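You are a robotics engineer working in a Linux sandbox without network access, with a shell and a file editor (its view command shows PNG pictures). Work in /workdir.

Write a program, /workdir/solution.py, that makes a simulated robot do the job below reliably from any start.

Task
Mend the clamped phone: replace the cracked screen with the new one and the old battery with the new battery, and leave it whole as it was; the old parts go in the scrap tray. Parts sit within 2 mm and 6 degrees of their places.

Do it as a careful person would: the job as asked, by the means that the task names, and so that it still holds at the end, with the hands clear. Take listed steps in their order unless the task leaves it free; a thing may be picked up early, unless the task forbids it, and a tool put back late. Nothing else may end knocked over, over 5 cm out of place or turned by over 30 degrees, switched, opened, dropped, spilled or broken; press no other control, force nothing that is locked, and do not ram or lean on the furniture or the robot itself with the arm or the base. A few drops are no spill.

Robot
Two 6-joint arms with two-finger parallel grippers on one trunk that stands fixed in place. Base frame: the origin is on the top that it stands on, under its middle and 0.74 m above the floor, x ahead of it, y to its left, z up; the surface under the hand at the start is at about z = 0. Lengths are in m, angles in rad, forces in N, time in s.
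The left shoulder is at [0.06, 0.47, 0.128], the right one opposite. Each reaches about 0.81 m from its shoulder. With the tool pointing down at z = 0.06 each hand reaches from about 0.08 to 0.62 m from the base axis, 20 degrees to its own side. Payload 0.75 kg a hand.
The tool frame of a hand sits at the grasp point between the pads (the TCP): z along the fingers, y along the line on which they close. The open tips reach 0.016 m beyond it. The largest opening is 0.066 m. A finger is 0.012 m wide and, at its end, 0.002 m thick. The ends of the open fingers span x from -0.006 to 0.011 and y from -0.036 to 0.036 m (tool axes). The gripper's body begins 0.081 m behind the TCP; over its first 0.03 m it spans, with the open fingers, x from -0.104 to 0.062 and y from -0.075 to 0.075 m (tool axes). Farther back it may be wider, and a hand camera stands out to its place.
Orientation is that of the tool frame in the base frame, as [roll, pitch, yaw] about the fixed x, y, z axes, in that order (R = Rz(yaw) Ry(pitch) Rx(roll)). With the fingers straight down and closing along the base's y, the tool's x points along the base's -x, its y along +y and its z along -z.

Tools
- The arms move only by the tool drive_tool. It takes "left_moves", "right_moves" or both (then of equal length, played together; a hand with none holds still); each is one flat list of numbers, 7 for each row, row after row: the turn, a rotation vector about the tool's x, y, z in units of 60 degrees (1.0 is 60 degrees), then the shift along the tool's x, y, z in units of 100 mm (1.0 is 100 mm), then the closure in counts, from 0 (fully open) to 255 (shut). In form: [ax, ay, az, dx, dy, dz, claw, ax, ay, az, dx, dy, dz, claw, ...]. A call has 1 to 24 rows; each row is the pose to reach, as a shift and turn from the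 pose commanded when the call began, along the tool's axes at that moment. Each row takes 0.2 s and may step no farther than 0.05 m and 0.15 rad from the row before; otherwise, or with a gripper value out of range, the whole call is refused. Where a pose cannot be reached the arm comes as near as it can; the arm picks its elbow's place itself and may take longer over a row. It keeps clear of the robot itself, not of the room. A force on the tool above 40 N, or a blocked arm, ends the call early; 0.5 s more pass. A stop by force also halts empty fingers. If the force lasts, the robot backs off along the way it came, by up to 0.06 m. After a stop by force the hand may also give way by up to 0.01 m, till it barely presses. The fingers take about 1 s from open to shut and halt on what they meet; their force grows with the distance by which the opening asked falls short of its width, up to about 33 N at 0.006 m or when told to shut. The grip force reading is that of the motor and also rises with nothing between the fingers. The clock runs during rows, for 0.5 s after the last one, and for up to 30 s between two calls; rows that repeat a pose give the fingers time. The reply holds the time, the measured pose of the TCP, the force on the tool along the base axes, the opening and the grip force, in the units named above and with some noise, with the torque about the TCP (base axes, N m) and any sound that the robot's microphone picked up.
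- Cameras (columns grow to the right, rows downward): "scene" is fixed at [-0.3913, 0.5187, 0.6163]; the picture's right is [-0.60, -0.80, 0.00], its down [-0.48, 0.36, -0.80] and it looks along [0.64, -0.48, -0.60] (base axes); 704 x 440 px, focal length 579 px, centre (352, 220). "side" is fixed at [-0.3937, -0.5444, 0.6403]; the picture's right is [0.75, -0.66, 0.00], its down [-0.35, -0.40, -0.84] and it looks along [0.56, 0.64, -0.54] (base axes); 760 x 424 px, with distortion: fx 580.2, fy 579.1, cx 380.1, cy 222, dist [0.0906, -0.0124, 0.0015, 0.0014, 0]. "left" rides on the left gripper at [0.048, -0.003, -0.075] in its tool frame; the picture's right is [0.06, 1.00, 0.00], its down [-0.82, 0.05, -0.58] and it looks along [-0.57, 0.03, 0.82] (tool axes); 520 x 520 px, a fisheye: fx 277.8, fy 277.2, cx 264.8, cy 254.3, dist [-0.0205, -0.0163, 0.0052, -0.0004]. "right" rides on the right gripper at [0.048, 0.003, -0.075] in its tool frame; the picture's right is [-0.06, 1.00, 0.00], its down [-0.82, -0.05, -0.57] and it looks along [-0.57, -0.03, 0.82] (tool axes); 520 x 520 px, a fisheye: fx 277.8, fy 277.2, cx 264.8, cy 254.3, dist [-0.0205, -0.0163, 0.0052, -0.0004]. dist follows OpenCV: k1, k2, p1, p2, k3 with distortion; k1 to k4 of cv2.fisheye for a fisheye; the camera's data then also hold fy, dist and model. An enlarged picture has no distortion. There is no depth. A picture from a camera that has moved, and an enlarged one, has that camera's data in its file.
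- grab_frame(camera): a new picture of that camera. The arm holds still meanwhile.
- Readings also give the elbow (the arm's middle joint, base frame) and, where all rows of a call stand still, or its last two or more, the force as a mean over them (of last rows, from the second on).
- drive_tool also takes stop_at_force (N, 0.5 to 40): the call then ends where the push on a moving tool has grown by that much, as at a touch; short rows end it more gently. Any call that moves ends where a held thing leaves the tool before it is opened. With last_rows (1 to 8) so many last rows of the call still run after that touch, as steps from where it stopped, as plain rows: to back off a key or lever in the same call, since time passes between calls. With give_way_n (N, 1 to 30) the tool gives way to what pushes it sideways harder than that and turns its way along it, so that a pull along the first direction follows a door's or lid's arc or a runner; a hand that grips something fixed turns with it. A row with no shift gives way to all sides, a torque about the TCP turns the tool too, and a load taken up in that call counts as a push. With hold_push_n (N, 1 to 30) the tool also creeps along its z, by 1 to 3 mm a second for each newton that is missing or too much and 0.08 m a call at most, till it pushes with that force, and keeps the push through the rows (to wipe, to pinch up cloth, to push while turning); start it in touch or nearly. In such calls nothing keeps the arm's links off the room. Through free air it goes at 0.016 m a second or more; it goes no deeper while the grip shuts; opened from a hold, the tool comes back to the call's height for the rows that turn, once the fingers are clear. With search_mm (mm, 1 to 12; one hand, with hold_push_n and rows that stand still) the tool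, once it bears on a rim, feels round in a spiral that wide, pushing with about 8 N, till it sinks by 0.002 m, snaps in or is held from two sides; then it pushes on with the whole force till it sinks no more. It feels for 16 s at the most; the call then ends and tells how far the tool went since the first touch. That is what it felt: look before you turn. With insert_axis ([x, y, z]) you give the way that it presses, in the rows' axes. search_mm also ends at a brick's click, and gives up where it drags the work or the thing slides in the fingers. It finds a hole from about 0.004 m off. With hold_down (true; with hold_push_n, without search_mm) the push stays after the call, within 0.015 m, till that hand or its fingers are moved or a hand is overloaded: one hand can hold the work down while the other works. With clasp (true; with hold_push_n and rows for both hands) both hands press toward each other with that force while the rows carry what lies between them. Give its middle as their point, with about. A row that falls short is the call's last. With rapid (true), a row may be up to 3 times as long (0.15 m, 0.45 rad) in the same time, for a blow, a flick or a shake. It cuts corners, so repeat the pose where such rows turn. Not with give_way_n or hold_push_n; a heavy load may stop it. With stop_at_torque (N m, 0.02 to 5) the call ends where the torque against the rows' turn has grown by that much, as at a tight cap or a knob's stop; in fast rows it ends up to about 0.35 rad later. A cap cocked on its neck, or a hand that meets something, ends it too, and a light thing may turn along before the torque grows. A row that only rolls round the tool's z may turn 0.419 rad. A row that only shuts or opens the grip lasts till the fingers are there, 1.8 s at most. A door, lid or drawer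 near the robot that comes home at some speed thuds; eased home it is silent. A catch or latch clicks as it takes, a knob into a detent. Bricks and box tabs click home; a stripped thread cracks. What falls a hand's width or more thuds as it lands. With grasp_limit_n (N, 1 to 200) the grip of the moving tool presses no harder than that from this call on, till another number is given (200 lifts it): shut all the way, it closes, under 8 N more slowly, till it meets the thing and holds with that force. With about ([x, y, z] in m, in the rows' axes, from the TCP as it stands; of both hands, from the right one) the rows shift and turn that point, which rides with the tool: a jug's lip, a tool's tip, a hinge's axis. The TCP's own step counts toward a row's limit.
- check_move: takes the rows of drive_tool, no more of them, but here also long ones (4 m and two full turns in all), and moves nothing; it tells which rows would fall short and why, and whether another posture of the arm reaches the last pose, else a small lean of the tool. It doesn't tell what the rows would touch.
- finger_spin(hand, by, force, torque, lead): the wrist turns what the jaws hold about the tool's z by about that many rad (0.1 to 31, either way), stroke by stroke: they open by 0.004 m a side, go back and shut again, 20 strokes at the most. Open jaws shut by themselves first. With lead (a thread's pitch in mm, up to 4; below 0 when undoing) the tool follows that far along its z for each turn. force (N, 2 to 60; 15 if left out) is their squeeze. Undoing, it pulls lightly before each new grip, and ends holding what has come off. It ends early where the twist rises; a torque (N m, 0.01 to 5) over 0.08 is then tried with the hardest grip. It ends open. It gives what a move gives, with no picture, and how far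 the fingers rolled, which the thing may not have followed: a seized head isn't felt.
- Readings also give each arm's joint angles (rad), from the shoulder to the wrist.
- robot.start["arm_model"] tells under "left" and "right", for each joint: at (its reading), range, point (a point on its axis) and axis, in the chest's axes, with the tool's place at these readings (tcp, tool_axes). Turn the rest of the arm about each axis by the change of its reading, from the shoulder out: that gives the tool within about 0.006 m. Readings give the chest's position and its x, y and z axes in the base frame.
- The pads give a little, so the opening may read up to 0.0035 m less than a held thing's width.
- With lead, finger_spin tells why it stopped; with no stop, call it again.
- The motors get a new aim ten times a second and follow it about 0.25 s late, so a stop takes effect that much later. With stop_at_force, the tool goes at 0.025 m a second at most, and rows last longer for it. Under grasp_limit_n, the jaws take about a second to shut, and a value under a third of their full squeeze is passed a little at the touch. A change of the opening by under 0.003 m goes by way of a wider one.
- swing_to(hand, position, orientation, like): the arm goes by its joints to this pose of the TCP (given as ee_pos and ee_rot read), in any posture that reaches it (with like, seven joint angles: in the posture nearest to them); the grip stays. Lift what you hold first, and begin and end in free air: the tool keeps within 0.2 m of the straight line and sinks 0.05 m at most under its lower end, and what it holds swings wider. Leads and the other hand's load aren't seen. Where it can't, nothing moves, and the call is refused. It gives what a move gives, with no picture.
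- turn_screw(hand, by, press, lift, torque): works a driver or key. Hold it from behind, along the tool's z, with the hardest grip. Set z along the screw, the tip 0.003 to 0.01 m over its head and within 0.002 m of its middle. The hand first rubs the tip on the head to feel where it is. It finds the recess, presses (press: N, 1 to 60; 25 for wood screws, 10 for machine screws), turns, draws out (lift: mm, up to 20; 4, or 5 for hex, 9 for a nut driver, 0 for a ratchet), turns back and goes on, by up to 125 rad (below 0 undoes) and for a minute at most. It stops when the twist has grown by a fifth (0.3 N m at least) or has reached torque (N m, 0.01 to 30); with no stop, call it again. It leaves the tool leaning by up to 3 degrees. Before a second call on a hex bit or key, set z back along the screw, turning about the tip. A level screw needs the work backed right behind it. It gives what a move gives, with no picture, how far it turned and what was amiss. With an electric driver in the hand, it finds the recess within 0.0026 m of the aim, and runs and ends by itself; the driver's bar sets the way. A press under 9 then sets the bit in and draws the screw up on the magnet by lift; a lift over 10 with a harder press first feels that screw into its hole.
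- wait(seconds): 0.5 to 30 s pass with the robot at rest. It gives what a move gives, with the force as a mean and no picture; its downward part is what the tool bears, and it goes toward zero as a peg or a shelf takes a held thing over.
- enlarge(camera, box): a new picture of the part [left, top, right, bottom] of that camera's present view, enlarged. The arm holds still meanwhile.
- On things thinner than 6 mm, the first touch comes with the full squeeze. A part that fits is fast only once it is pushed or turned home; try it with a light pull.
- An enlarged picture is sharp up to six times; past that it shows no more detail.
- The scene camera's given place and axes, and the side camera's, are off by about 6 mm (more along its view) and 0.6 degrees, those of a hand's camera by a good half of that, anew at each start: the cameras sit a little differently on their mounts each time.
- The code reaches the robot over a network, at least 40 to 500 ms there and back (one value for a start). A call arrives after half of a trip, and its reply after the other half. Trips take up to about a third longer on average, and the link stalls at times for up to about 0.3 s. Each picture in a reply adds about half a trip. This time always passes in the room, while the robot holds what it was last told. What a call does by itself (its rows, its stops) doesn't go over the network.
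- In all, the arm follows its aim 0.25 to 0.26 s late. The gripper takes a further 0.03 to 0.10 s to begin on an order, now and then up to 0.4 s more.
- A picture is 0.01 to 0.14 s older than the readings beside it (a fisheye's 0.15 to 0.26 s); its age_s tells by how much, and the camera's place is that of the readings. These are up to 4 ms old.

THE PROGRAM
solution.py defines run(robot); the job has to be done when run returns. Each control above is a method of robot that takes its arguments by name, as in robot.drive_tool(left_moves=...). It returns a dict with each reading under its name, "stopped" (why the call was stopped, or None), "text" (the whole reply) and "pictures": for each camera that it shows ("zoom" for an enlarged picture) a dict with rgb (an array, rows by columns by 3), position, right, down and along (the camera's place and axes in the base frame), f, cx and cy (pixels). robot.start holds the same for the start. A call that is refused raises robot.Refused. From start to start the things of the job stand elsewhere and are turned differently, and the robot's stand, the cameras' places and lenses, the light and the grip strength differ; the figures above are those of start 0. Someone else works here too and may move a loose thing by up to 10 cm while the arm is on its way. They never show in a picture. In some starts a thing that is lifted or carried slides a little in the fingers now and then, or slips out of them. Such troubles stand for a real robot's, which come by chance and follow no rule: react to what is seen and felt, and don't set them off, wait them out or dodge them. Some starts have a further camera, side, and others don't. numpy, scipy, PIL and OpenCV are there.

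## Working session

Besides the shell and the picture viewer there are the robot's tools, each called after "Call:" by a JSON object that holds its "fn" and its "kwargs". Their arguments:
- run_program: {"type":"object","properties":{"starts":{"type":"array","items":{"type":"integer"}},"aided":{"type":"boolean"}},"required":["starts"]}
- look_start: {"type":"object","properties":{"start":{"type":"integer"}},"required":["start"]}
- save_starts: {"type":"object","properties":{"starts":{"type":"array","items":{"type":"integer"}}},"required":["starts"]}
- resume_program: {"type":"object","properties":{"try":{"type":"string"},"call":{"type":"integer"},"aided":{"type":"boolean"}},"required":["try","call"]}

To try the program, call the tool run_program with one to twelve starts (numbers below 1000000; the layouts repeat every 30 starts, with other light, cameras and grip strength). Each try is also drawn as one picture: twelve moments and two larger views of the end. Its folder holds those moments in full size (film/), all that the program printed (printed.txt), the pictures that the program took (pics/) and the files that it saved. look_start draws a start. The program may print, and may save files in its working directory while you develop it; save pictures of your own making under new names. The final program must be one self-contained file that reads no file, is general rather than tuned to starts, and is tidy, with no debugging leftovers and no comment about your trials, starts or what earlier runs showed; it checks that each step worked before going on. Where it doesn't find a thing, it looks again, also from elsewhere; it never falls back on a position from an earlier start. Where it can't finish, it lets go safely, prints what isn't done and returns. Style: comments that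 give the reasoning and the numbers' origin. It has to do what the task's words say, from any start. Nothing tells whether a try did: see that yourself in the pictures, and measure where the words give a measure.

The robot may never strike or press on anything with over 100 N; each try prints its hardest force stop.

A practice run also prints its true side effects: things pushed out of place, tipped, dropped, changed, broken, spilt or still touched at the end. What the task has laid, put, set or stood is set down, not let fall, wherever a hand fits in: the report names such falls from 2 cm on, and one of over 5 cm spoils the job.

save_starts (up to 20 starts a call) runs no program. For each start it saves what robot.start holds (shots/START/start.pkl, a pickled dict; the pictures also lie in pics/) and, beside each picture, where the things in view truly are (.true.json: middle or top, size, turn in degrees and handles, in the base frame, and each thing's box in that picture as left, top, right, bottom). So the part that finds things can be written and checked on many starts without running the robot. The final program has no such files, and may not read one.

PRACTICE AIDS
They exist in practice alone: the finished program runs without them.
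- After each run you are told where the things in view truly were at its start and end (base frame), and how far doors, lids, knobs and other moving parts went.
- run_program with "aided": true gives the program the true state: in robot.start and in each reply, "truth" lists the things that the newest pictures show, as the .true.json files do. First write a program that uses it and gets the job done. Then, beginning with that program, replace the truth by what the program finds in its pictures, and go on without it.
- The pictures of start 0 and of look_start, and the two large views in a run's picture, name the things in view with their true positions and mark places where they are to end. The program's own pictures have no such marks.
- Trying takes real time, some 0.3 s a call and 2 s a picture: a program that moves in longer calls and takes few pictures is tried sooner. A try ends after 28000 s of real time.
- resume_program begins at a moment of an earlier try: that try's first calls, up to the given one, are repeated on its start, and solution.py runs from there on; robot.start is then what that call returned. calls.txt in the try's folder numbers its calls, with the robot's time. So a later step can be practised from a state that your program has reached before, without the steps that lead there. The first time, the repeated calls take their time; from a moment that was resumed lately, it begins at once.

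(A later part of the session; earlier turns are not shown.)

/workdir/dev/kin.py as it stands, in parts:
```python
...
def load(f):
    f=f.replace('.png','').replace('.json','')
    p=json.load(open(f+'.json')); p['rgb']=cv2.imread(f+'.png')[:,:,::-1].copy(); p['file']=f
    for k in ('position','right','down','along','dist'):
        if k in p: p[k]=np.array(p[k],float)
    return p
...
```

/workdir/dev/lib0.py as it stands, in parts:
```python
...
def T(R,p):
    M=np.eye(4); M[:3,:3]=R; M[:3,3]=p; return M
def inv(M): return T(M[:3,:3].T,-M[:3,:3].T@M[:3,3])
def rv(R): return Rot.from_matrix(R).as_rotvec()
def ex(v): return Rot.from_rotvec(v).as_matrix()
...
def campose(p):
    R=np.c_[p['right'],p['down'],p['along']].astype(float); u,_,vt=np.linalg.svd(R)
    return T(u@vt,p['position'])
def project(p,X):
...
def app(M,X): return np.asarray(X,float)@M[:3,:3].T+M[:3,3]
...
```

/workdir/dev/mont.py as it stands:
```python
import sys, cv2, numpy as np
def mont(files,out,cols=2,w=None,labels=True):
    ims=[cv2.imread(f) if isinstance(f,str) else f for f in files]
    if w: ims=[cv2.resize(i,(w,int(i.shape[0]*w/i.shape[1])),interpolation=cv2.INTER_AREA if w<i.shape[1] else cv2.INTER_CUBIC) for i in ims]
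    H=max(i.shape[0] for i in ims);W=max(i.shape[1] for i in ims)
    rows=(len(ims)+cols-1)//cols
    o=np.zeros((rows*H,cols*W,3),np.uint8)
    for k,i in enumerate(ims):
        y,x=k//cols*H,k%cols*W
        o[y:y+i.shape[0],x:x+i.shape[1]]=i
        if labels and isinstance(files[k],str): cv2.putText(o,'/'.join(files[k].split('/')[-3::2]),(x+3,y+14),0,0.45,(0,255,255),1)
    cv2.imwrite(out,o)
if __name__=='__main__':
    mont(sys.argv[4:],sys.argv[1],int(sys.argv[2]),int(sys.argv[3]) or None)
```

View /workdir/dev/m1.png

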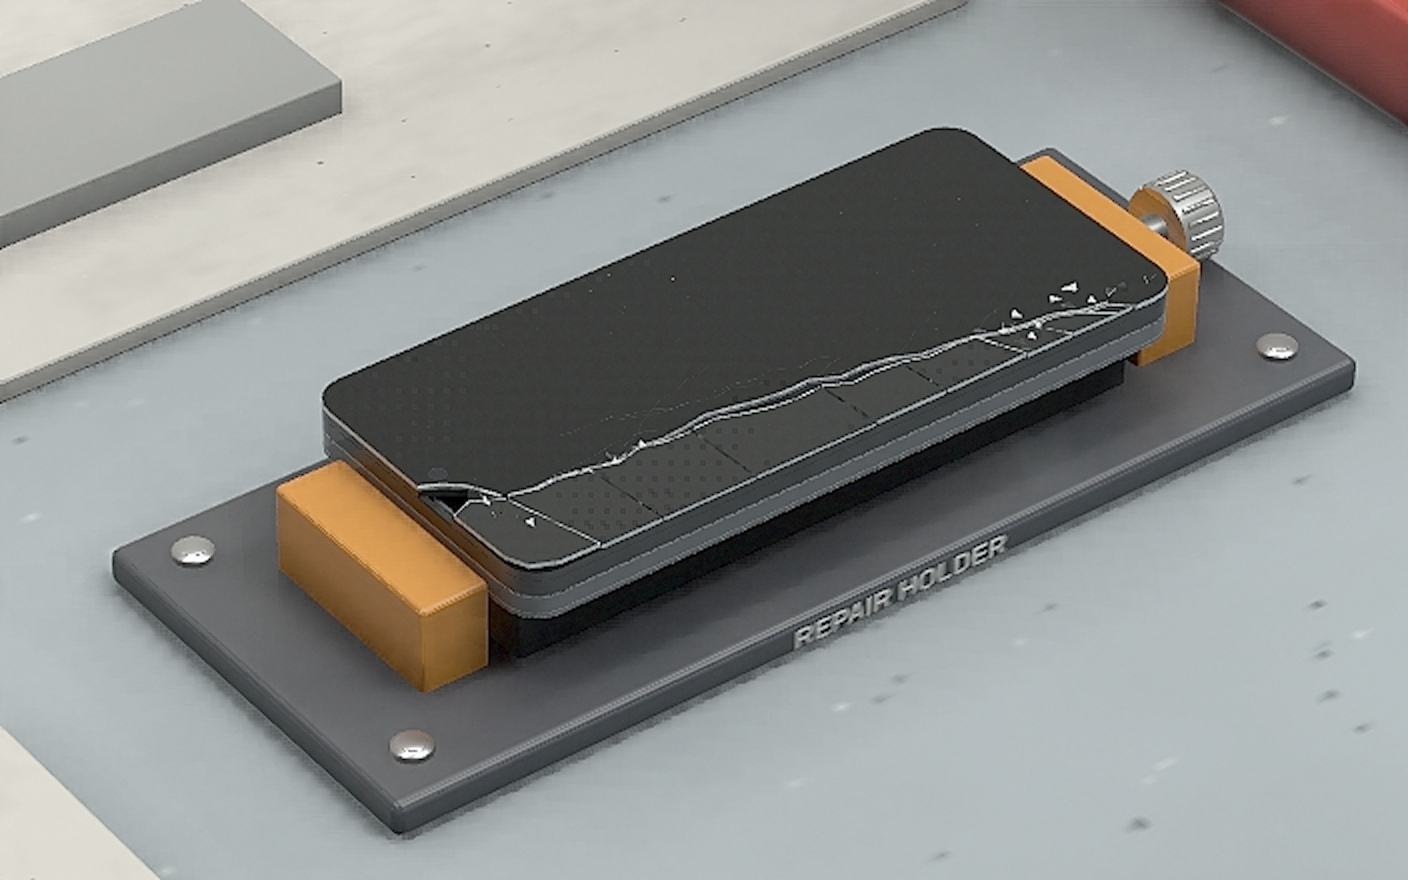

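```bash
cd /workdir; cat > dev/vis0.py <<'EOF'
MM=1e-3
DARK=np.array([1,1,1])/3.; LIGHT=-DARK; ORANGE=np.array([-.7,0,.7]); BLUE=-ORANGE; GREEN=np.array([.5,-1,.5]); ANY=np.zeros(3)
class Block:
    """A box with rounded corners in a part's frame, given in mm. tone: the colour change from it to what lies around it."""
    def __init__(s,x,y,z,r=0.,tone=None,bevel=0.,sides='xXyYc',top=False,gap=2.5):
        s.lo,s.hi=np.array([x[0],y[0],z[0]])*MM,np.array([x[1],y[1],z[1]])*MM
        s.tone,s.bevel,s.top=tone,bevel*MM,top
        P,N=[],[]; m=max(r,0.8)
        for key,ax,k in (('x',0,0),('X',0,1),('y',1,0),('Y',1,1)):
            span=(y,x)[ax]
            if key in sides:
                n=int(np.clip((span[1]-span[0]-2*m)/gap,4,40))
                for t in np.linspace(span[0]+m,span[1]-m,n):
                    P.append((x[k],t) if ax==0 else (t,y[k])); N.append((2*k-1,0) if ax==0 else (0,2*k-1))
        if r>=2 and 'c' in sides:
            n=int(np.clip(r*1.5/gap,2,6)) 
            for a in (np.arange(4*n)+.5)*np.pi/2/n:
                c,sn=np.cos(a),np.sin(a)
                P.append(((x[1]-r if c>0 else x[0]+r)+r*c,(y[1]-r if sn>0 else y[0]+r)+r*sn)); N.append((c,sn))
        s.P=np.c_[np.reshape(P,(-1,2))*MM,np.zeros(len(P))]; s.N=np.c_[np.reshape(N,(-1,2)),np.zeros(len(P))]
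    def outline(s,eye):
        P=s.P.copy(); P[:,2]=s.hi[2]
        low=(np.einsum('ij,ij->i',eye-P,s.N)>0)&(not s.top)
        P[:,2]=np.where(low,s.lo[2]+s.bevel,s.hi[2]-s.bevel); P-=s.bevel*s.N
        D=np.cross([0,0,1.],s.N); out=np.cross(D,eye-P); out/=np.linalg.norm(out,axis=1)[:,None]
        return P+s.bevel*out,D
    def hides(s,eye,X,margin):
        d=X-eye; d[np.abs(d)<1e-9]=1e-9
        grow=np.array([margin,margin,0])
        a,b=(s.lo-grow-eye)/d,(s.hi+grow-eye)/d
        t0,t1=np.minimum(a,b).max(1),np.maximum(a,b).min(1)
        return (t0<t1)&(t0<1-0.7*MM/np.linalg.norm(d,axis=1))
def edges(model,pose,others=(),margin=0.6*MM):
    eye=inv(pose)[:3,3]; out=[]
    for i,b in enumerate(model):
        if b.tone is None or not len(b.P): continue
        P,D=b.outline(eye); ok=np.ones(len(P),bool)
        for o in model:
            if o is not b and o.hi[2]>o.lo[2]: ok&=~o.hides(eye,P,margin)
        for om,op in others:
            M=inv(op)@pose
            for o in om: ok&=~o.hides(inv(op)[:3,3],app(M,P),margin)
        out.append((P[ok],D[ok],np.tile(b.tone,(ok.sum(),1)),np.c_[np.full(ok.sum(),i),np.nonzero(ok)[0]]))
    return [np.concatenate(x) for x in zip(*out)]
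def prep(p,sigma=0.8):
    if 'img' not in p: p['img']=cv2.GaussianBlur(np.sqrt(p['rgb'].astype(np.float32)/255+0.02),(0,0),sigma)
    return p['img']
def normals(p,pose,P,D):
    uv=project(p,app(pose,P)); t=project(p,app(pose,P+D*1e-4))-uv; t/=np.linalg.norm(t,axis=1)[:,None]+1e-12
    return uv,t,np.c_[-t[:,1],t[:,0]]
def seek(p,uv,t,n,tone,reach):
    img=prep(p); s=np.arange(-reach-1.5,reach+1.6,0.5)
    G=uv[:,None,None,:]+s[None,:,None,None]*n[:,None,None,:]+np.array([-2.,0,2])[None,None,:,None]*t[:,None,None,:]
    G=G.astype(np.float32).reshape(len(uv),-1,2)
    v=cv2.remap(img,G,None,cv2.INTER_LINEAR,borderMode=cv2.BORDER_REPLICATE).reshape(len(uv),len(s),3,3).mean(2)
    d=v[:,4:]-v[:,:-4]; s=s[2:-2]
    g=np.where(tone.any(1)[:,None],np.einsum('ijk,ik->ij',d,tone),np.linalg.norm(d,axis=2)/1.7)
    peak=(g[:,1:-1]>=g[:,:-2])&(g[:,1:-1]>g[:,2:])
    k=1+np.argmax(peak*np.sqrt(np.maximum(g[:,1:-1],0))*np.exp(-.5*(s[1:-1]/reach)**2),axis=1); i=np.arange(len(uv))
    a,b,c=g[i,k-1],g[i,k],g[i,k+1]
    off=s[k]+0.25*(a-c)/np.minimum(a-2*b+c,-1e-9)
    return np.clip(off,-reach,reach),np.where(peak[i,k-1],np.clip((b-0.012)/0.04,0,1),0)
def inside(p,uv,X,m=4):
    h,w=p['rgb'].shape[:2]
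    ok=(uv[:,0]>m)&(uv[:,0]<w-m)&(uv[:,1]>m)&(uv[:,1]<h-m)&(X[:,2]>0.01)
    if p.get('model')=='fisheye': ok&=np.hypot(uv[:,0]-p['cx'],uv[:,1]-p['cy'])<285
    if 'mask' in p: ok[ok]=p['mask'][uv[ok,1].astype(int),uv[ok,0].astype(int)]==0
    return ok
def nudge(pose,x): return pose@T(ex(x[3:]),x[:3])
def matches(p,model,pose,reach,others=()):
    P,D,tone,ids=edges(model,pose,others); uv,t,n=normals(p,pose,P,D); ok=inside(p,uv,app(pose,P))
    P,uv,t,n,tone,ids=P[ok],uv[ok],t[ok],n[ok],tone[ok],ids[ok]
    if not len(P): return P,uv,n,np.zeros(0),ids
    off,w=seek(p,uv,t,n,tone,reach)
    return P,uv+off[:,None]*n,n,w,ids
def fit(pics,model,pose,sig=(0.01,0.1),reaches=(10,6,4,3,2,2),others=()):
    prior=np.repeat(1/np.array(sig,float),3) if len(sig)==2 else 1/np.array(sig,float); p0=pose
    for reach in reaches:
        ms=[matches(p,model,pose,reach,others) for p in pics]
        res=lambda M:np.concatenate([np.einsum('ij,ij->i',project(p,app(M,m[0]))-m[1],m[2]) for p,m in zip(pics,ms)])
        w0=np.concatenate([m[3] for m in ms])
        for it in range(4):
            r=res(pose); J=np.stack([(res(nudge(pose,e*1e-5))-r)/1e-5 for e in np.eye(6)],1)
            c=max(0.5,reach*0.5/(1+it)); w=w0/(1+(r/c)**2)**2/0.5**2/4
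            E=inv(p0)@pose; x=np.r_[E[:3,3],rv(E[:3,:3])]
            H=J.T@(J*w[:,None])+np.diag(prior**2)
            pose=nudge(pose,-np.linalg.solve(H,J.T@(w*r)+prior**2*x))
    r=res(pose); good=(np.abs(r)<1)&(w0>0.2)
    return pose,dict(n=len(r),good=good.mean() if len(r) else 0,rms=np.sqrt(np.mean(r[good]**2)) if good.any() else 9,sd=np.sqrt(np.diag(np.linalg.inv(H))))
def coarse(p,model,pose,span,step,yaws=(0,),others=(),blur=2.0):
    img=cv2.GaussianBlur(prep(p),(0,0),blur); gx=cv2.Sobel(img,-1,1,0,scale=blur/4); gy=cv2.Sobel(img,-1,0,1,scale=blur/4)
    g=np.arange(-span,span+step/2,step); S=np.stack(np.meshgrid(g,g),-1).reshape(-1,2); best=(-1,None)
    for a in yaws:
        M=nudge(pose,np.array([0,0,0,0,0,a])); P,D,tone,_=edges(model,M,others); k=max(1,len(P)//150); P,D,tone=P[::k],D[::k],tone[::k]
        uv,t,n=normals(p,M,P,D); G=project(p,app(M,P[None]+np.c_[S,np.zeros(len(S))][:,None])).astype(np.float32)
        d=cv2.remap(gx,G,None,cv2.INTER_LINEAR)*n[None,:,0,None]+cv2.remap(gy,G,None,cv2.INTER_LINEAR)*n[None,:,1,None]
        v=np.where(tone.any(1),np.einsum('ijk,jk->ij',d,tone),np.linalg.norm(d,axis=2)/1.7)
        sc=np.tanh(v/0.06).mean(1); i=np.argmax(sc)
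        if sc[i]>best[0]: best=(sc[i],nudge(M,np.r_[S[i],0,0,0,0]))
    return best[1],best[0]
def draw(p,items,scale=1,gamma=0.7,reach=2):
    im=cv2.resize((255*(p['rgb'][:,:,::-1]/255.)**gamma).astype(np.uint8),None,fx=scale,fy=scale,interpolation=cv2.INTER_CUBIC)
    for it in items:
        model,pose=it[:2]; others=it[2] if len(it)>2 else ()
        P,q,n,w,_=matches(p,model,pose,reach,others); uv=project(p,app(pose,P))
        for a,b,ww in zip(uv,q,w):
            c=(0,255,0) if np.linalg.norm(a-b)<1 and ww>0.2 else (0,0,255)
            cv2.circle(im,tuple(int(round(v*16)) for v in (a+.5)*scale-.5),16,c,-1,cv2.LINE_AA,4)
    return im
EOF
cat > dev/dv.py <<'EOF'
import sys; sys.path.insert(0,'/workdir/dev')
from kin import *
from mont import mont
from plot import *
exec(open('/workdir/dev/vis0.py').read())
from scipy.optimize import least_squares
def joint_fit(views,make,par,free,rounds=(4,3,2,2),verbose=True):
    """views: list of [pics,pose]; make(par)->model. fits poses and free params"""
    par=dict(par)
    for reach in rounds:
        model=make(par)
        ms=[[matches(p,model,v[1],reach) for p in v[0]] for v in views]
        def res(x,only=None):
            pr=dict(par); pr.update({k:par[k]+x[i] for i,k in enumerate(free)}); m=make(pr); out=[]
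            for j,v in enumerate(views):
                M=nudge(v[1],x[len(free)+6*j:len(free)+6*j+6]*[1e-3,1e-3,1e-3,1e-2,1e-2,1e-2]); eye=inv(M)[:3,3]
                O=[b.outline(eye)[0] if len(b.P) else None for b in m]
                for p,(P,q,n,w,ids) in zip(v[0],ms[j]):
                    if not len(ids): continue
                    X=np.zeros((len(ids),3))
                    for bi in np.unique(ids[:,0]):
                        k=ids[:,0]==bi; X[k]=O[bi][np.minimum(ids[k,1],len(O[bi])-1)]
                    out.append(np.einsum('ij,ij->i',project(p,app(M,X))-q,n)*np.sqrt(w))
            return np.concatenate(out+[x*0.02])
        x=np.zeros(len(free)+6*len(views))
        for it in range(3):
            r=res(x)
            if it==0:
                J=np.zeros((len(r),len(x)))
                for i in range(len(free)): d=np.zeros(len(x)); d[i]=1e-4; J[:,i]=(res(x+d)-r)/1e-4
                owner=np.concatenate([np.full(len(m[4]),j) for j in range(len(views)) for m in ms[j]]); nr=len(owner)
                for a in range(6):
                    d=np.zeros(len(x)); d[len(free)+a::6]=1e-4; dr=(res(x+d)-r)/1e-4
                    J[np.arange(nr),len(free)+6*owner+a]=dr[:nr]
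                J[nr:]=np.eye(len(x))*0.02
            for _ in range(4):
                w=1/(1+((r)/max(0.4,reach/4))**2)**2; H=J.T@(J*w[:,None]); dx=-np.linalg.solve(H,J.T@(w*r)); x+=dx; r=r+J@dx
        for i,k in enumerate(free): par[k]+=x[i]
        for j,v in enumerate(views): v[1]=nudge(v[1],x[len(free)+6*j:len(free)+6*j+6]*[1e-3,1e-3,1e-3,1e-2,1e-2,1e-2])
        sd=np.sqrt(np.diag(np.linalg.inv(H)))*0.5
    if verbose: print('med',np.median(np.abs(r[r!=0])),' '.join('%s=%.2f(%.2f)'%(k,par[k],sd[i]) for i,k in enumerate(free)))
    return par
EOF
cat > dev/c1.py <<'EOF'
from dv import *
def make(p):
    return [Block((-p['pw'],p['pw']),(-p['pl'],p['pl']),(0,p['ph']),1,DARK,p['pb'],gap=4),
      Block((-p['jw'],p['jw']),(p['j0'],p['j1']),(p['ph'],p['jh']),0.5,ORANGE,p['jb'],sides='xXY',gap=1.5),
      Block((-p['jw'],p['jw']),(-p['j1'],-p['j0']),(p['ph'],p['jh']),0.5,ORANGE,p['jb'],sides='xXy',gap=1.5),
      Block((-p['sw'],p['sw']),(-p['sl'],p['sl']),(p['sz']-0.3,p['sz']),p['sr'],DARK,0,top=True,gap=3),
      Block((-30,30),(-66,66),(6,24),0),Block((-8,8),(-100,-78),(6,23),0)]
par=dict(pw=40,pl=96,ph=6,pb=1,jw=20,j0=66,j1=78,jh=21,jb=0.6,sw=30,sl=66,sz=29,sr=8)
W=T(np.eye(3),[0.243,0.01,0]); P='runs/006_start0/pics/'
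views=[]
for f in ['runs/004_start0/pics/006_zoom','runs/004_start0/pics/010_zoom']+[P+'%03d_zoom'%i for i in (19,22,26,29,33,36,40,61,64,68,71,75,78,82)]:
    p=load(f); M=inv(campose(p))@W; m=make(par)
    M1,sc=coarse(p,m,M,0.024,0.0015,np.radians([-6,-4,-2,0,2,4,6]),blur=3)
    M2,info=fit([p],m,M1,reaches=(14,10,6,4,3,2))
    E=W@inv(M2); C=campose(p)
    print(f[-8:],round(sc,2),info['good'].round(2),info['rms'].round(2),((E[:3,3]-C[:3,3])*1e3).round(1),np.degrees(rv(E[:3,:3]@C[:3,:3].T)).round(2))
    views.append([[p],M2])
par=joint_fit(views,make,par,['pw','pl','ph','jw','j1','jh','sz','sr','sl'])
mont([draw(v[0][0],[(make(par),v[1])]) for v in views[1:13]],'dev/m1.png',4,480)
for v in views:
    p=v[0][0];E=W@inv(v[1]); C=campose(p)
    print(p['file'][-8:],((E[:3,3]-C[:3,3])*1e3).round(1),np.degrees(rv(E[:3,:3]@C[:3,:3].T)).round(2))
EOF
PYTHONPATH=dev python3 dev/c1.py
```

```text
Traceback (most recent call last):
  File "/workdir/dev/c1.py", line 1, in <module>
    from dv import *
  File "/workdir/dev/dv.py", line 2, in <module>
    from kin import *
  File "/workdir/dev/kin.py", line 2, in <module>
    from lib0 import *
  File "/workdir/dev/lib0.py", line 1, in <module>
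    import numpy as np, pickle, cv2
ModuleNotFoundError: No module named 'cv2'
```

View /workdir/dev/m1.png

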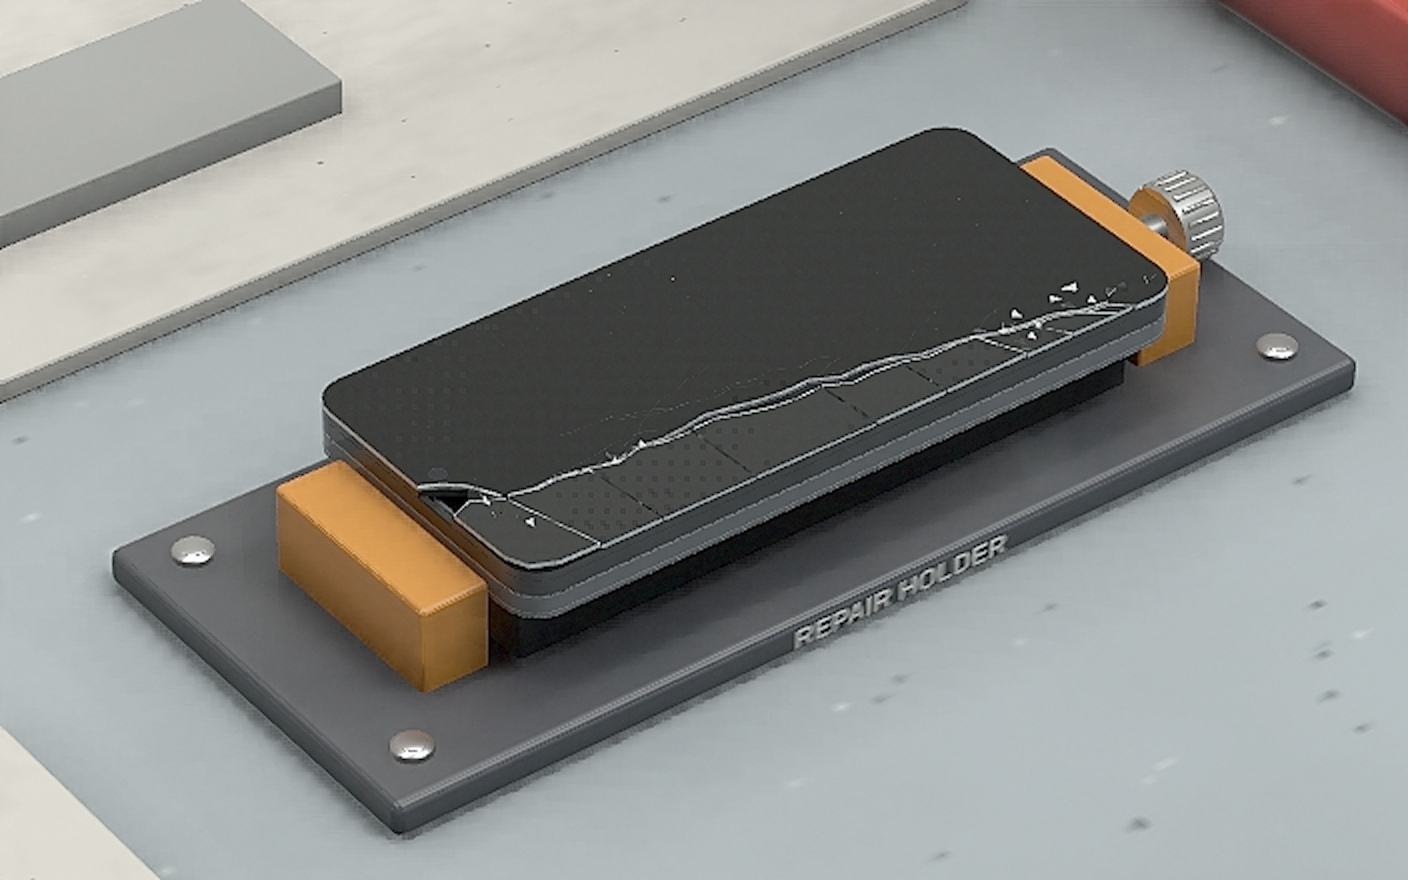

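```bash
cd /workdir; echo $PYTHONPATH; time python3 dev/c1.py
```

```text
006_zoom 0.68 0.64 0.25 [-15.2 -16.3  -5.2] [ 0.25 -0.66  0.64]
010_zoom 0.74 0.66 0.28 [-19.1  22.3  -5.2] [-0.86 -0.79 -1.08]
019_zoom 0.83 0.56 0.43 [-16.4  10.2   5.1] [ 0.45 -2.47 -3.88]
022_zoom 0.68 0.8 0.33 [-10.7  -0.    7.4] [ 2.2  -0.86 -3.69]
026_zoom 0.64 0.57 0.34 [-10.    9.8  12. ] [-0.36 -0.23 -3.24]
029_zoom 0.85 0.51 0.32 [-4.9  5.7  2.5] [-0.46  0.26 -4.02]
033_zoom 0.64 0.49 0.34 [38.6  2.8 14.5] [ 3.08 15.47 -3.39]
036_zoom 0.74 0.51 0.26 [-6.7  7.   4.2] [ 1.7  -1.85 -3.67]
040_zoom 0.79 0.62 0.34 [5.2 4.9 6.7] [ 0.39  0.61 -3.52]
061_zoom 0.73 0.62 0.35 [-8.  -8.6 -3.6] [ 0.67 -1.9   1.4 ]
064_zoom 0.63 0.7 0.38 [-3.7 -2.6 -2.8] [ 0.07 -0.75  1.37]
068_zoom 0.86 0.75 0.37 [-4.1 -6.1  1.7] [ 0.7  -0.99  1.11]
071_zoom 0.39 0.52 0.28 [-1.9 -3.2 -7. ] [0.17 0.02 1.64]
075_zoom 0.67 0.55 0.42 [-7.6 -3.7 -6.7] [-1.26 -2.08  0.75]
078_zoom 0.65 0.54 0.33 [-5.2  5.4 -4.3] [-2.97 -1.77  1.1 ]
082_zoom 0.78 0.67 0.44 [-4.3  3.6 -0.5] [-2.09 -1.45  1.22]
med 0.14733544316297725 pw=40.43(0.02) pl=99.28(0.05) ph=6.27(0.06) jw=20.37(0.02) j1=80.28(0.04) jh=23.04(0.06) sz=29.84(0.05) sr=-1.08(25.00) sl=66.90(0.03)
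006_zoom [-12.3  10.4  11.6] [-0.48  0.26 -0.12]
010_zoom [-12.8 -10.3  11.4] [ 0.06  0.24 -0.15]
019_zoom [-10.8   2.5   9.4] [ 1.94 -0.97 -3.73]
022_zoom [-11.2   3.7   8.8] [ 1.94 -1.   -3.7 ]
026_zoom [-8.5  7.5 13.4] [-0.03  0.35 -3.29]
029_zoom [-4.4  3.9  9.2] [-0.29 -0.22 -3.95]
033_zoom [42.2 -1.3 15.8] [ 4.03 16.77 -3.15]
036_zoom [-5.3  8.2 10.1] [ 1.64 -1.2  -3.66]
040_zoom [ 0.3  4.2 11.7] [ 1.25 -0.88 -3.69]
061_zoom [-4.3 -3.2 -0.1] [-0.26 -0.93  1.37]
064_zoom [-4.6 -4.4 -0.9] [-0.04 -1.05  1.36]
068_zoom [-3.3 -1.6  1.3] [-0.06 -0.61  1.18]
071_zoom [-1.8 -3.2 -1.3] [ 0.62 -0.53  1.41]
075_zoom [-4.9 -3.6 -0.4] [-0.8  -0.62  0.98]
078_zoom [-3.7 -2.3 -0.9] [-0.69 -1.14  1.28]
082_zoom [-4.3 -2.1  0.3] [-0.53 -1.46  1.33]
real	0m9.883s
user	0m9.474s
sys	0m1.441s
```

View /workdir/dev/m1.png

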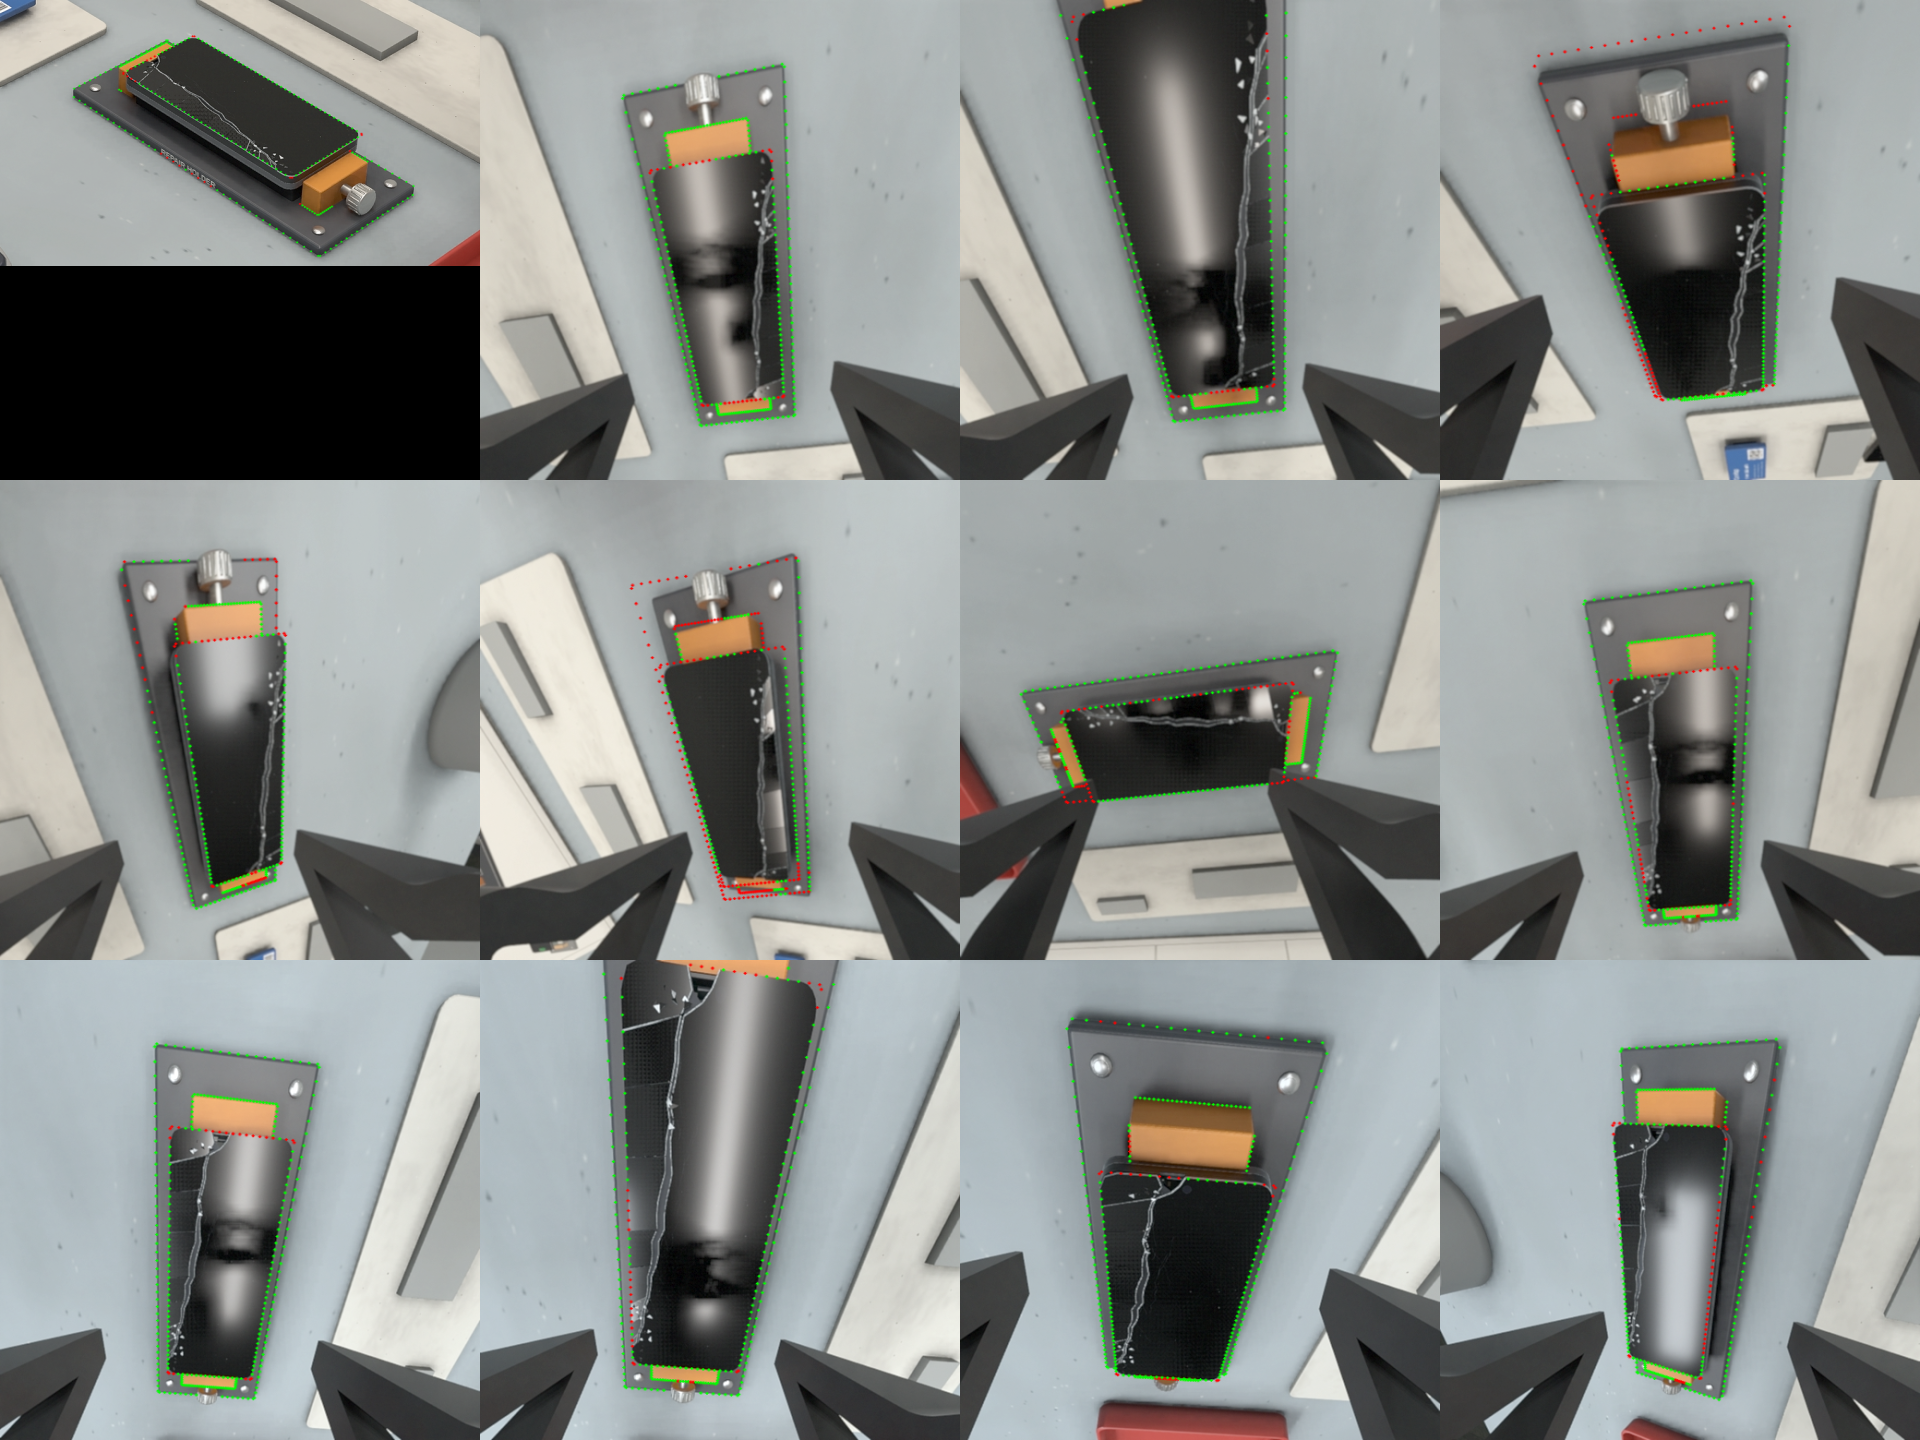

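```bash
cd /workdir; python3 - <<'EOF'
import re
s=open('dev/vis0.py').read()
s=s.replace("np.sqrt(p['rgb'].astype(np.float32)/255+0.02)","(p['rgb'].astype(np.float32)/255+0.001)**GAMMA[0]").replace("MM=1e-3","MM=1e-3; GAMMA=[1.0]; HALF=[0.5]")
s=s.replace("G=G.astype(np.float32).reshape(len(uv),-1,2)","G=(G-HALF[0]).astype(np.float32).reshape(len(uv),-1,2)")
s=s.replace("n=int(np.clip((span[1]-span[0]-2*m)/gap,4,40))","n=int(np.clip(round((span[1]-span[0]-2*m)/gap/4)*4,4,40))").replace("n=int(np.clip(r*1.5/gap,2,6)) ","n=3")
open('dev/vis0.py','w').write(s)
s=open('dev/dv.py').read()
s=s.replace("pr=dict(par); pr.update({k:par[k]+x[i] for i,k in enumerate(free)}); m=make(pr); out=[]","pr=dict(par); pr.update({k:par[k]+x[i] for i,k in enumerate(free)}); m=make(pr); out=[]")
open('dev/dv.py','w').write(s)
EOF
cat > dev/c1.py <<'EOF'
from dv import *
def make(p):
    return [Block((-p['pw'],p['pw']),(-p['pl'],p['pl']),(0,p['ph']),1,DARK,p['pb'],gap=4),
      Block((-p['jw'],p['jw']),(p['j0'],p['j1']),(p['ph'],p['jh']),0.5,ORANGE,p['jb'],sides='xXY',gap=1.5),
      Block((-p['jw'],p['jw']),(-p['j2'],-p['j0']),(p['ph'],p['jh']),0.5,ORANGE,p['jb'],sides='xXy',gap=1.5),
      Block((-p['sw'],p['sw']),(-p['sl'],p['sl']),(p['sz']-0.3,p['sz']),p['sr'],DARK,0,top=True,gap=3),
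      Block((-29,29),(-65,65),(6,24),0),Block((-8,8),(-100,-80),(6,23),0)]
par=dict(pw=40,pl=98,ph=6,pb=1,jw=20,j0=67,j1=79,j2=79,jh=22.7,jb=0.6,sw=30,sl=66,sz=29.4,sr=8.1)
W=T(np.eye(3),[0.243,0.01,0]); P='runs/006_start0/pics/'
for gam in (0.6,1.0,1.5,2.2):
  GAMMA[0]=gam
  views=[]
  for i in (19,22,26,29,33,36,40,61,64,68,71,75,78,82):
    p=load(P+'%03d_zoom'%i); C=campose(p); m=make(par)
    C=T(ex(np.radians([0.5,-0.5,-3.7] if i<50 else [0,-1,1.3]))@C[:3,:3],C[:3,3]+(np.array([-5,4,8]) if i<50 else np.array([-4,-3,-3]))*1e-3)
    M1,sc=coarse(p,m,inv(C)@W,0.012,0.001,np.radians([0]),blur=3)
    M2,info=fit([p],m,M1,reaches=(14,10,6,4,3,2))
    views.append([[p],M2,i])
  pr=joint_fit(views,make,par,['pw','ph','jw','j1','j2','jh','sz','sr','sl','sw','pb','jb'])
  if gam==1:
    for v in views:
        p=v[0][0];E=W@inv(v[1]); C=campose(p)
        pf=load([f for f in sorted(glob.glob(P+'*t.png')) if int(f.split('/')[-1][:3])<v[2]][-1])
        M2,info=fit([pf],make(pr),v[1],reaches=(4,3,2)); D=M2@inv(v[1])
        print(p['file'][-8:],((E[:3,3]-C[:3,3])*1e3).round(1),np.degrees(rv(E[:3,:3]@C[:3,:3].T)).round(2),'fish-zoom',((M2[:3,3]-v[1][:3,3])*1e3).round(2),np.degrees(rv(D[:3,:3])).round(2),info['good'].round(2),info['rms'].round(2))
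EOF
python3 dev/c1.py
```

```text
med 0.13201758283996345 pw=39.87(0.02) ph=6.14(0.42) jw=20.06(0.03) j1=79.18(0.06) j2=79.19(0.06) jh=23.27(0.11) sz=29.54(0.22) sr=6.48(0.08) sl=66.01(0.05) sw=29.61(0.02) pb=0.65(0.37) jb=0.72(0.33)
med 0.11483501732180615 pw=39.85(0.02) ph=4.03(0.43) jw=20.08(0.03) j1=79.27(0.06) j2=79.27(0.06) jh=22.97(0.11) sz=28.57(0.23) sr=6.52(0.08) sl=66.08(0.05) sw=29.67(0.02) pb=-1.02(0.38) jb=2.17(0.33)
019_zoom [-10.6   3.3   5.5] [ 1.83 -1.02 -3.78] fish-zoom [-0.21 -0.12 -0.01] [ 0.36 -0.13  0.01] 0.96 0.22
022_zoom [-11.2   4.    5.5] [ 1.81 -1.13 -3.78] fish-zoom [-0.18 -0.16  0.32] [-0.06 -0.15 -0.04] 0.99 0.19
026_zoom [-9.6  1.3  6.1] [ 1.56  0.18 -3.62] fish-zoom [-0.14 -0.31  0.21] [0.37 0.1  0.16] 0.81 0.34
029_zoom [-5.9  4.1  5.4] [-0.31 -0.38 -4.  ] fish-zoom [-0.16 -0.37  0.28] [-0.01 -0.06  0.07] 0.9 0.35
033_zoom [-12.9   4.4   4.4] [ 3.05 -0.82 -3.14] fish-zoom [-0.23 -0.27  0.36] [0.13 0.2  0.23] 0.88 0.27
036_zoom [-5.7  8.5  6.2] [ 1.51 -1.45 -3.69] fish-zoom [-0.14 -0.25  0.11] [ 0.24  0.02 -0.01] 0.84 0.22
040_zoom [0.  3.4 8.3] [ 1.33 -0.9  -3.75] fish-zoom [-0.22 -0.15 -0.1 ] [ 0.25 -0.11  0.04] 0.91 0.31
061_zoom [-4.4 -4.  -3.7] [-0.14 -0.92  1.33] fish-zoom [-0.18 -0.2  -0.01] [ 0.28 -0.01  0.09] 0.98 0.22
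064_zoom [-4.6 -4.4 -4. ] [-0.   -0.98  1.29] fish-zoom [-0.11 -0.18 -0.01] [ 0.03 -0.06  0.08] 0.93 0.17
068_zoom [-3.1 -3.6 -1.4] [ 0.04 -0.54  1.12] fish-zoom [-0.23 -0.26 -0.08] [ 0.4  -0.08 -0.07] 0.93 0.29
071_zoom [-3.  -3.9 -4.4] [ 0.68 -0.5   1.36] fish-zoom [-0.21 -0.23  0.3 ] [-0.02  0.11  0.13] 0.89 0.29
075_zoom [-4.5 -4.4 -3.6] [-0.64 -0.68  0.97] fish-zoom [-0.17 -0.27  0.11] [ 0.13 -0.12  0.03] 0.88 0.23
078_zoom [-3.  -2.3 -4.2] [-0.75 -1.05  1.28] fish-zoom [-0.17 -0.22  0.11] [ 0.    0.01 -0.02] 0.85 0.18
082_zoom [-4.1 -1.1 -3. ] [-0.67 -1.51  1.29] fish-zoom [-0.17 -0.2   0.06] [ 0.16 -0.    0.1 ] 0.97 0.19
med 0.09965667314617974 pw=39.85(0.02) ph=3.24(0.45) jw=20.01(0.03) j1=79.24(0.06) j2=79.24(0.06) jh=22.84(0.13) sz=28.29(0.24) sr=6.60(0.08) sl=66.14(0.05) sw=29.73(0.02) pb=-1.74(0.38) jb=2.65(0.33)
med 0.09013087399181623 pw=39.90(0.02) ph=4.32(0.64) jw=19.88(0.03) j1=79.09(0.07) j2=79.12(0.07) jh=23.57(0.36) sz=29.12(0.38) sr=6.65(0.10) sl=66.18(0.05) sw=29.76(0.03) pb=-1.37(0.52) jb=2.62(0.40)
```

```bash
cd /workdir; python3 - <<'EOF'
import sys; sys.path.insert(0,'/workdir/dev')
from dv import *
P='runs/006_start0/pics/'
g=lambda im,k=0.45:(255*(im/255.)**k).astype(np.uint8)
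a=g(cv2.imread(P+'047_left.png')[170:450]); a=cv2.resize(a,None,fx=3,fy=3,interpolation=cv2.INTER_CUBIC)
b=np.hstack([g(cv2.imread(P+f+'_zoom.png')) for f in ('048','051','054')])
cv2.imwrite('dev/m1.png',np.vstack([a,b]))
EOF
```

```text
(no output)
```

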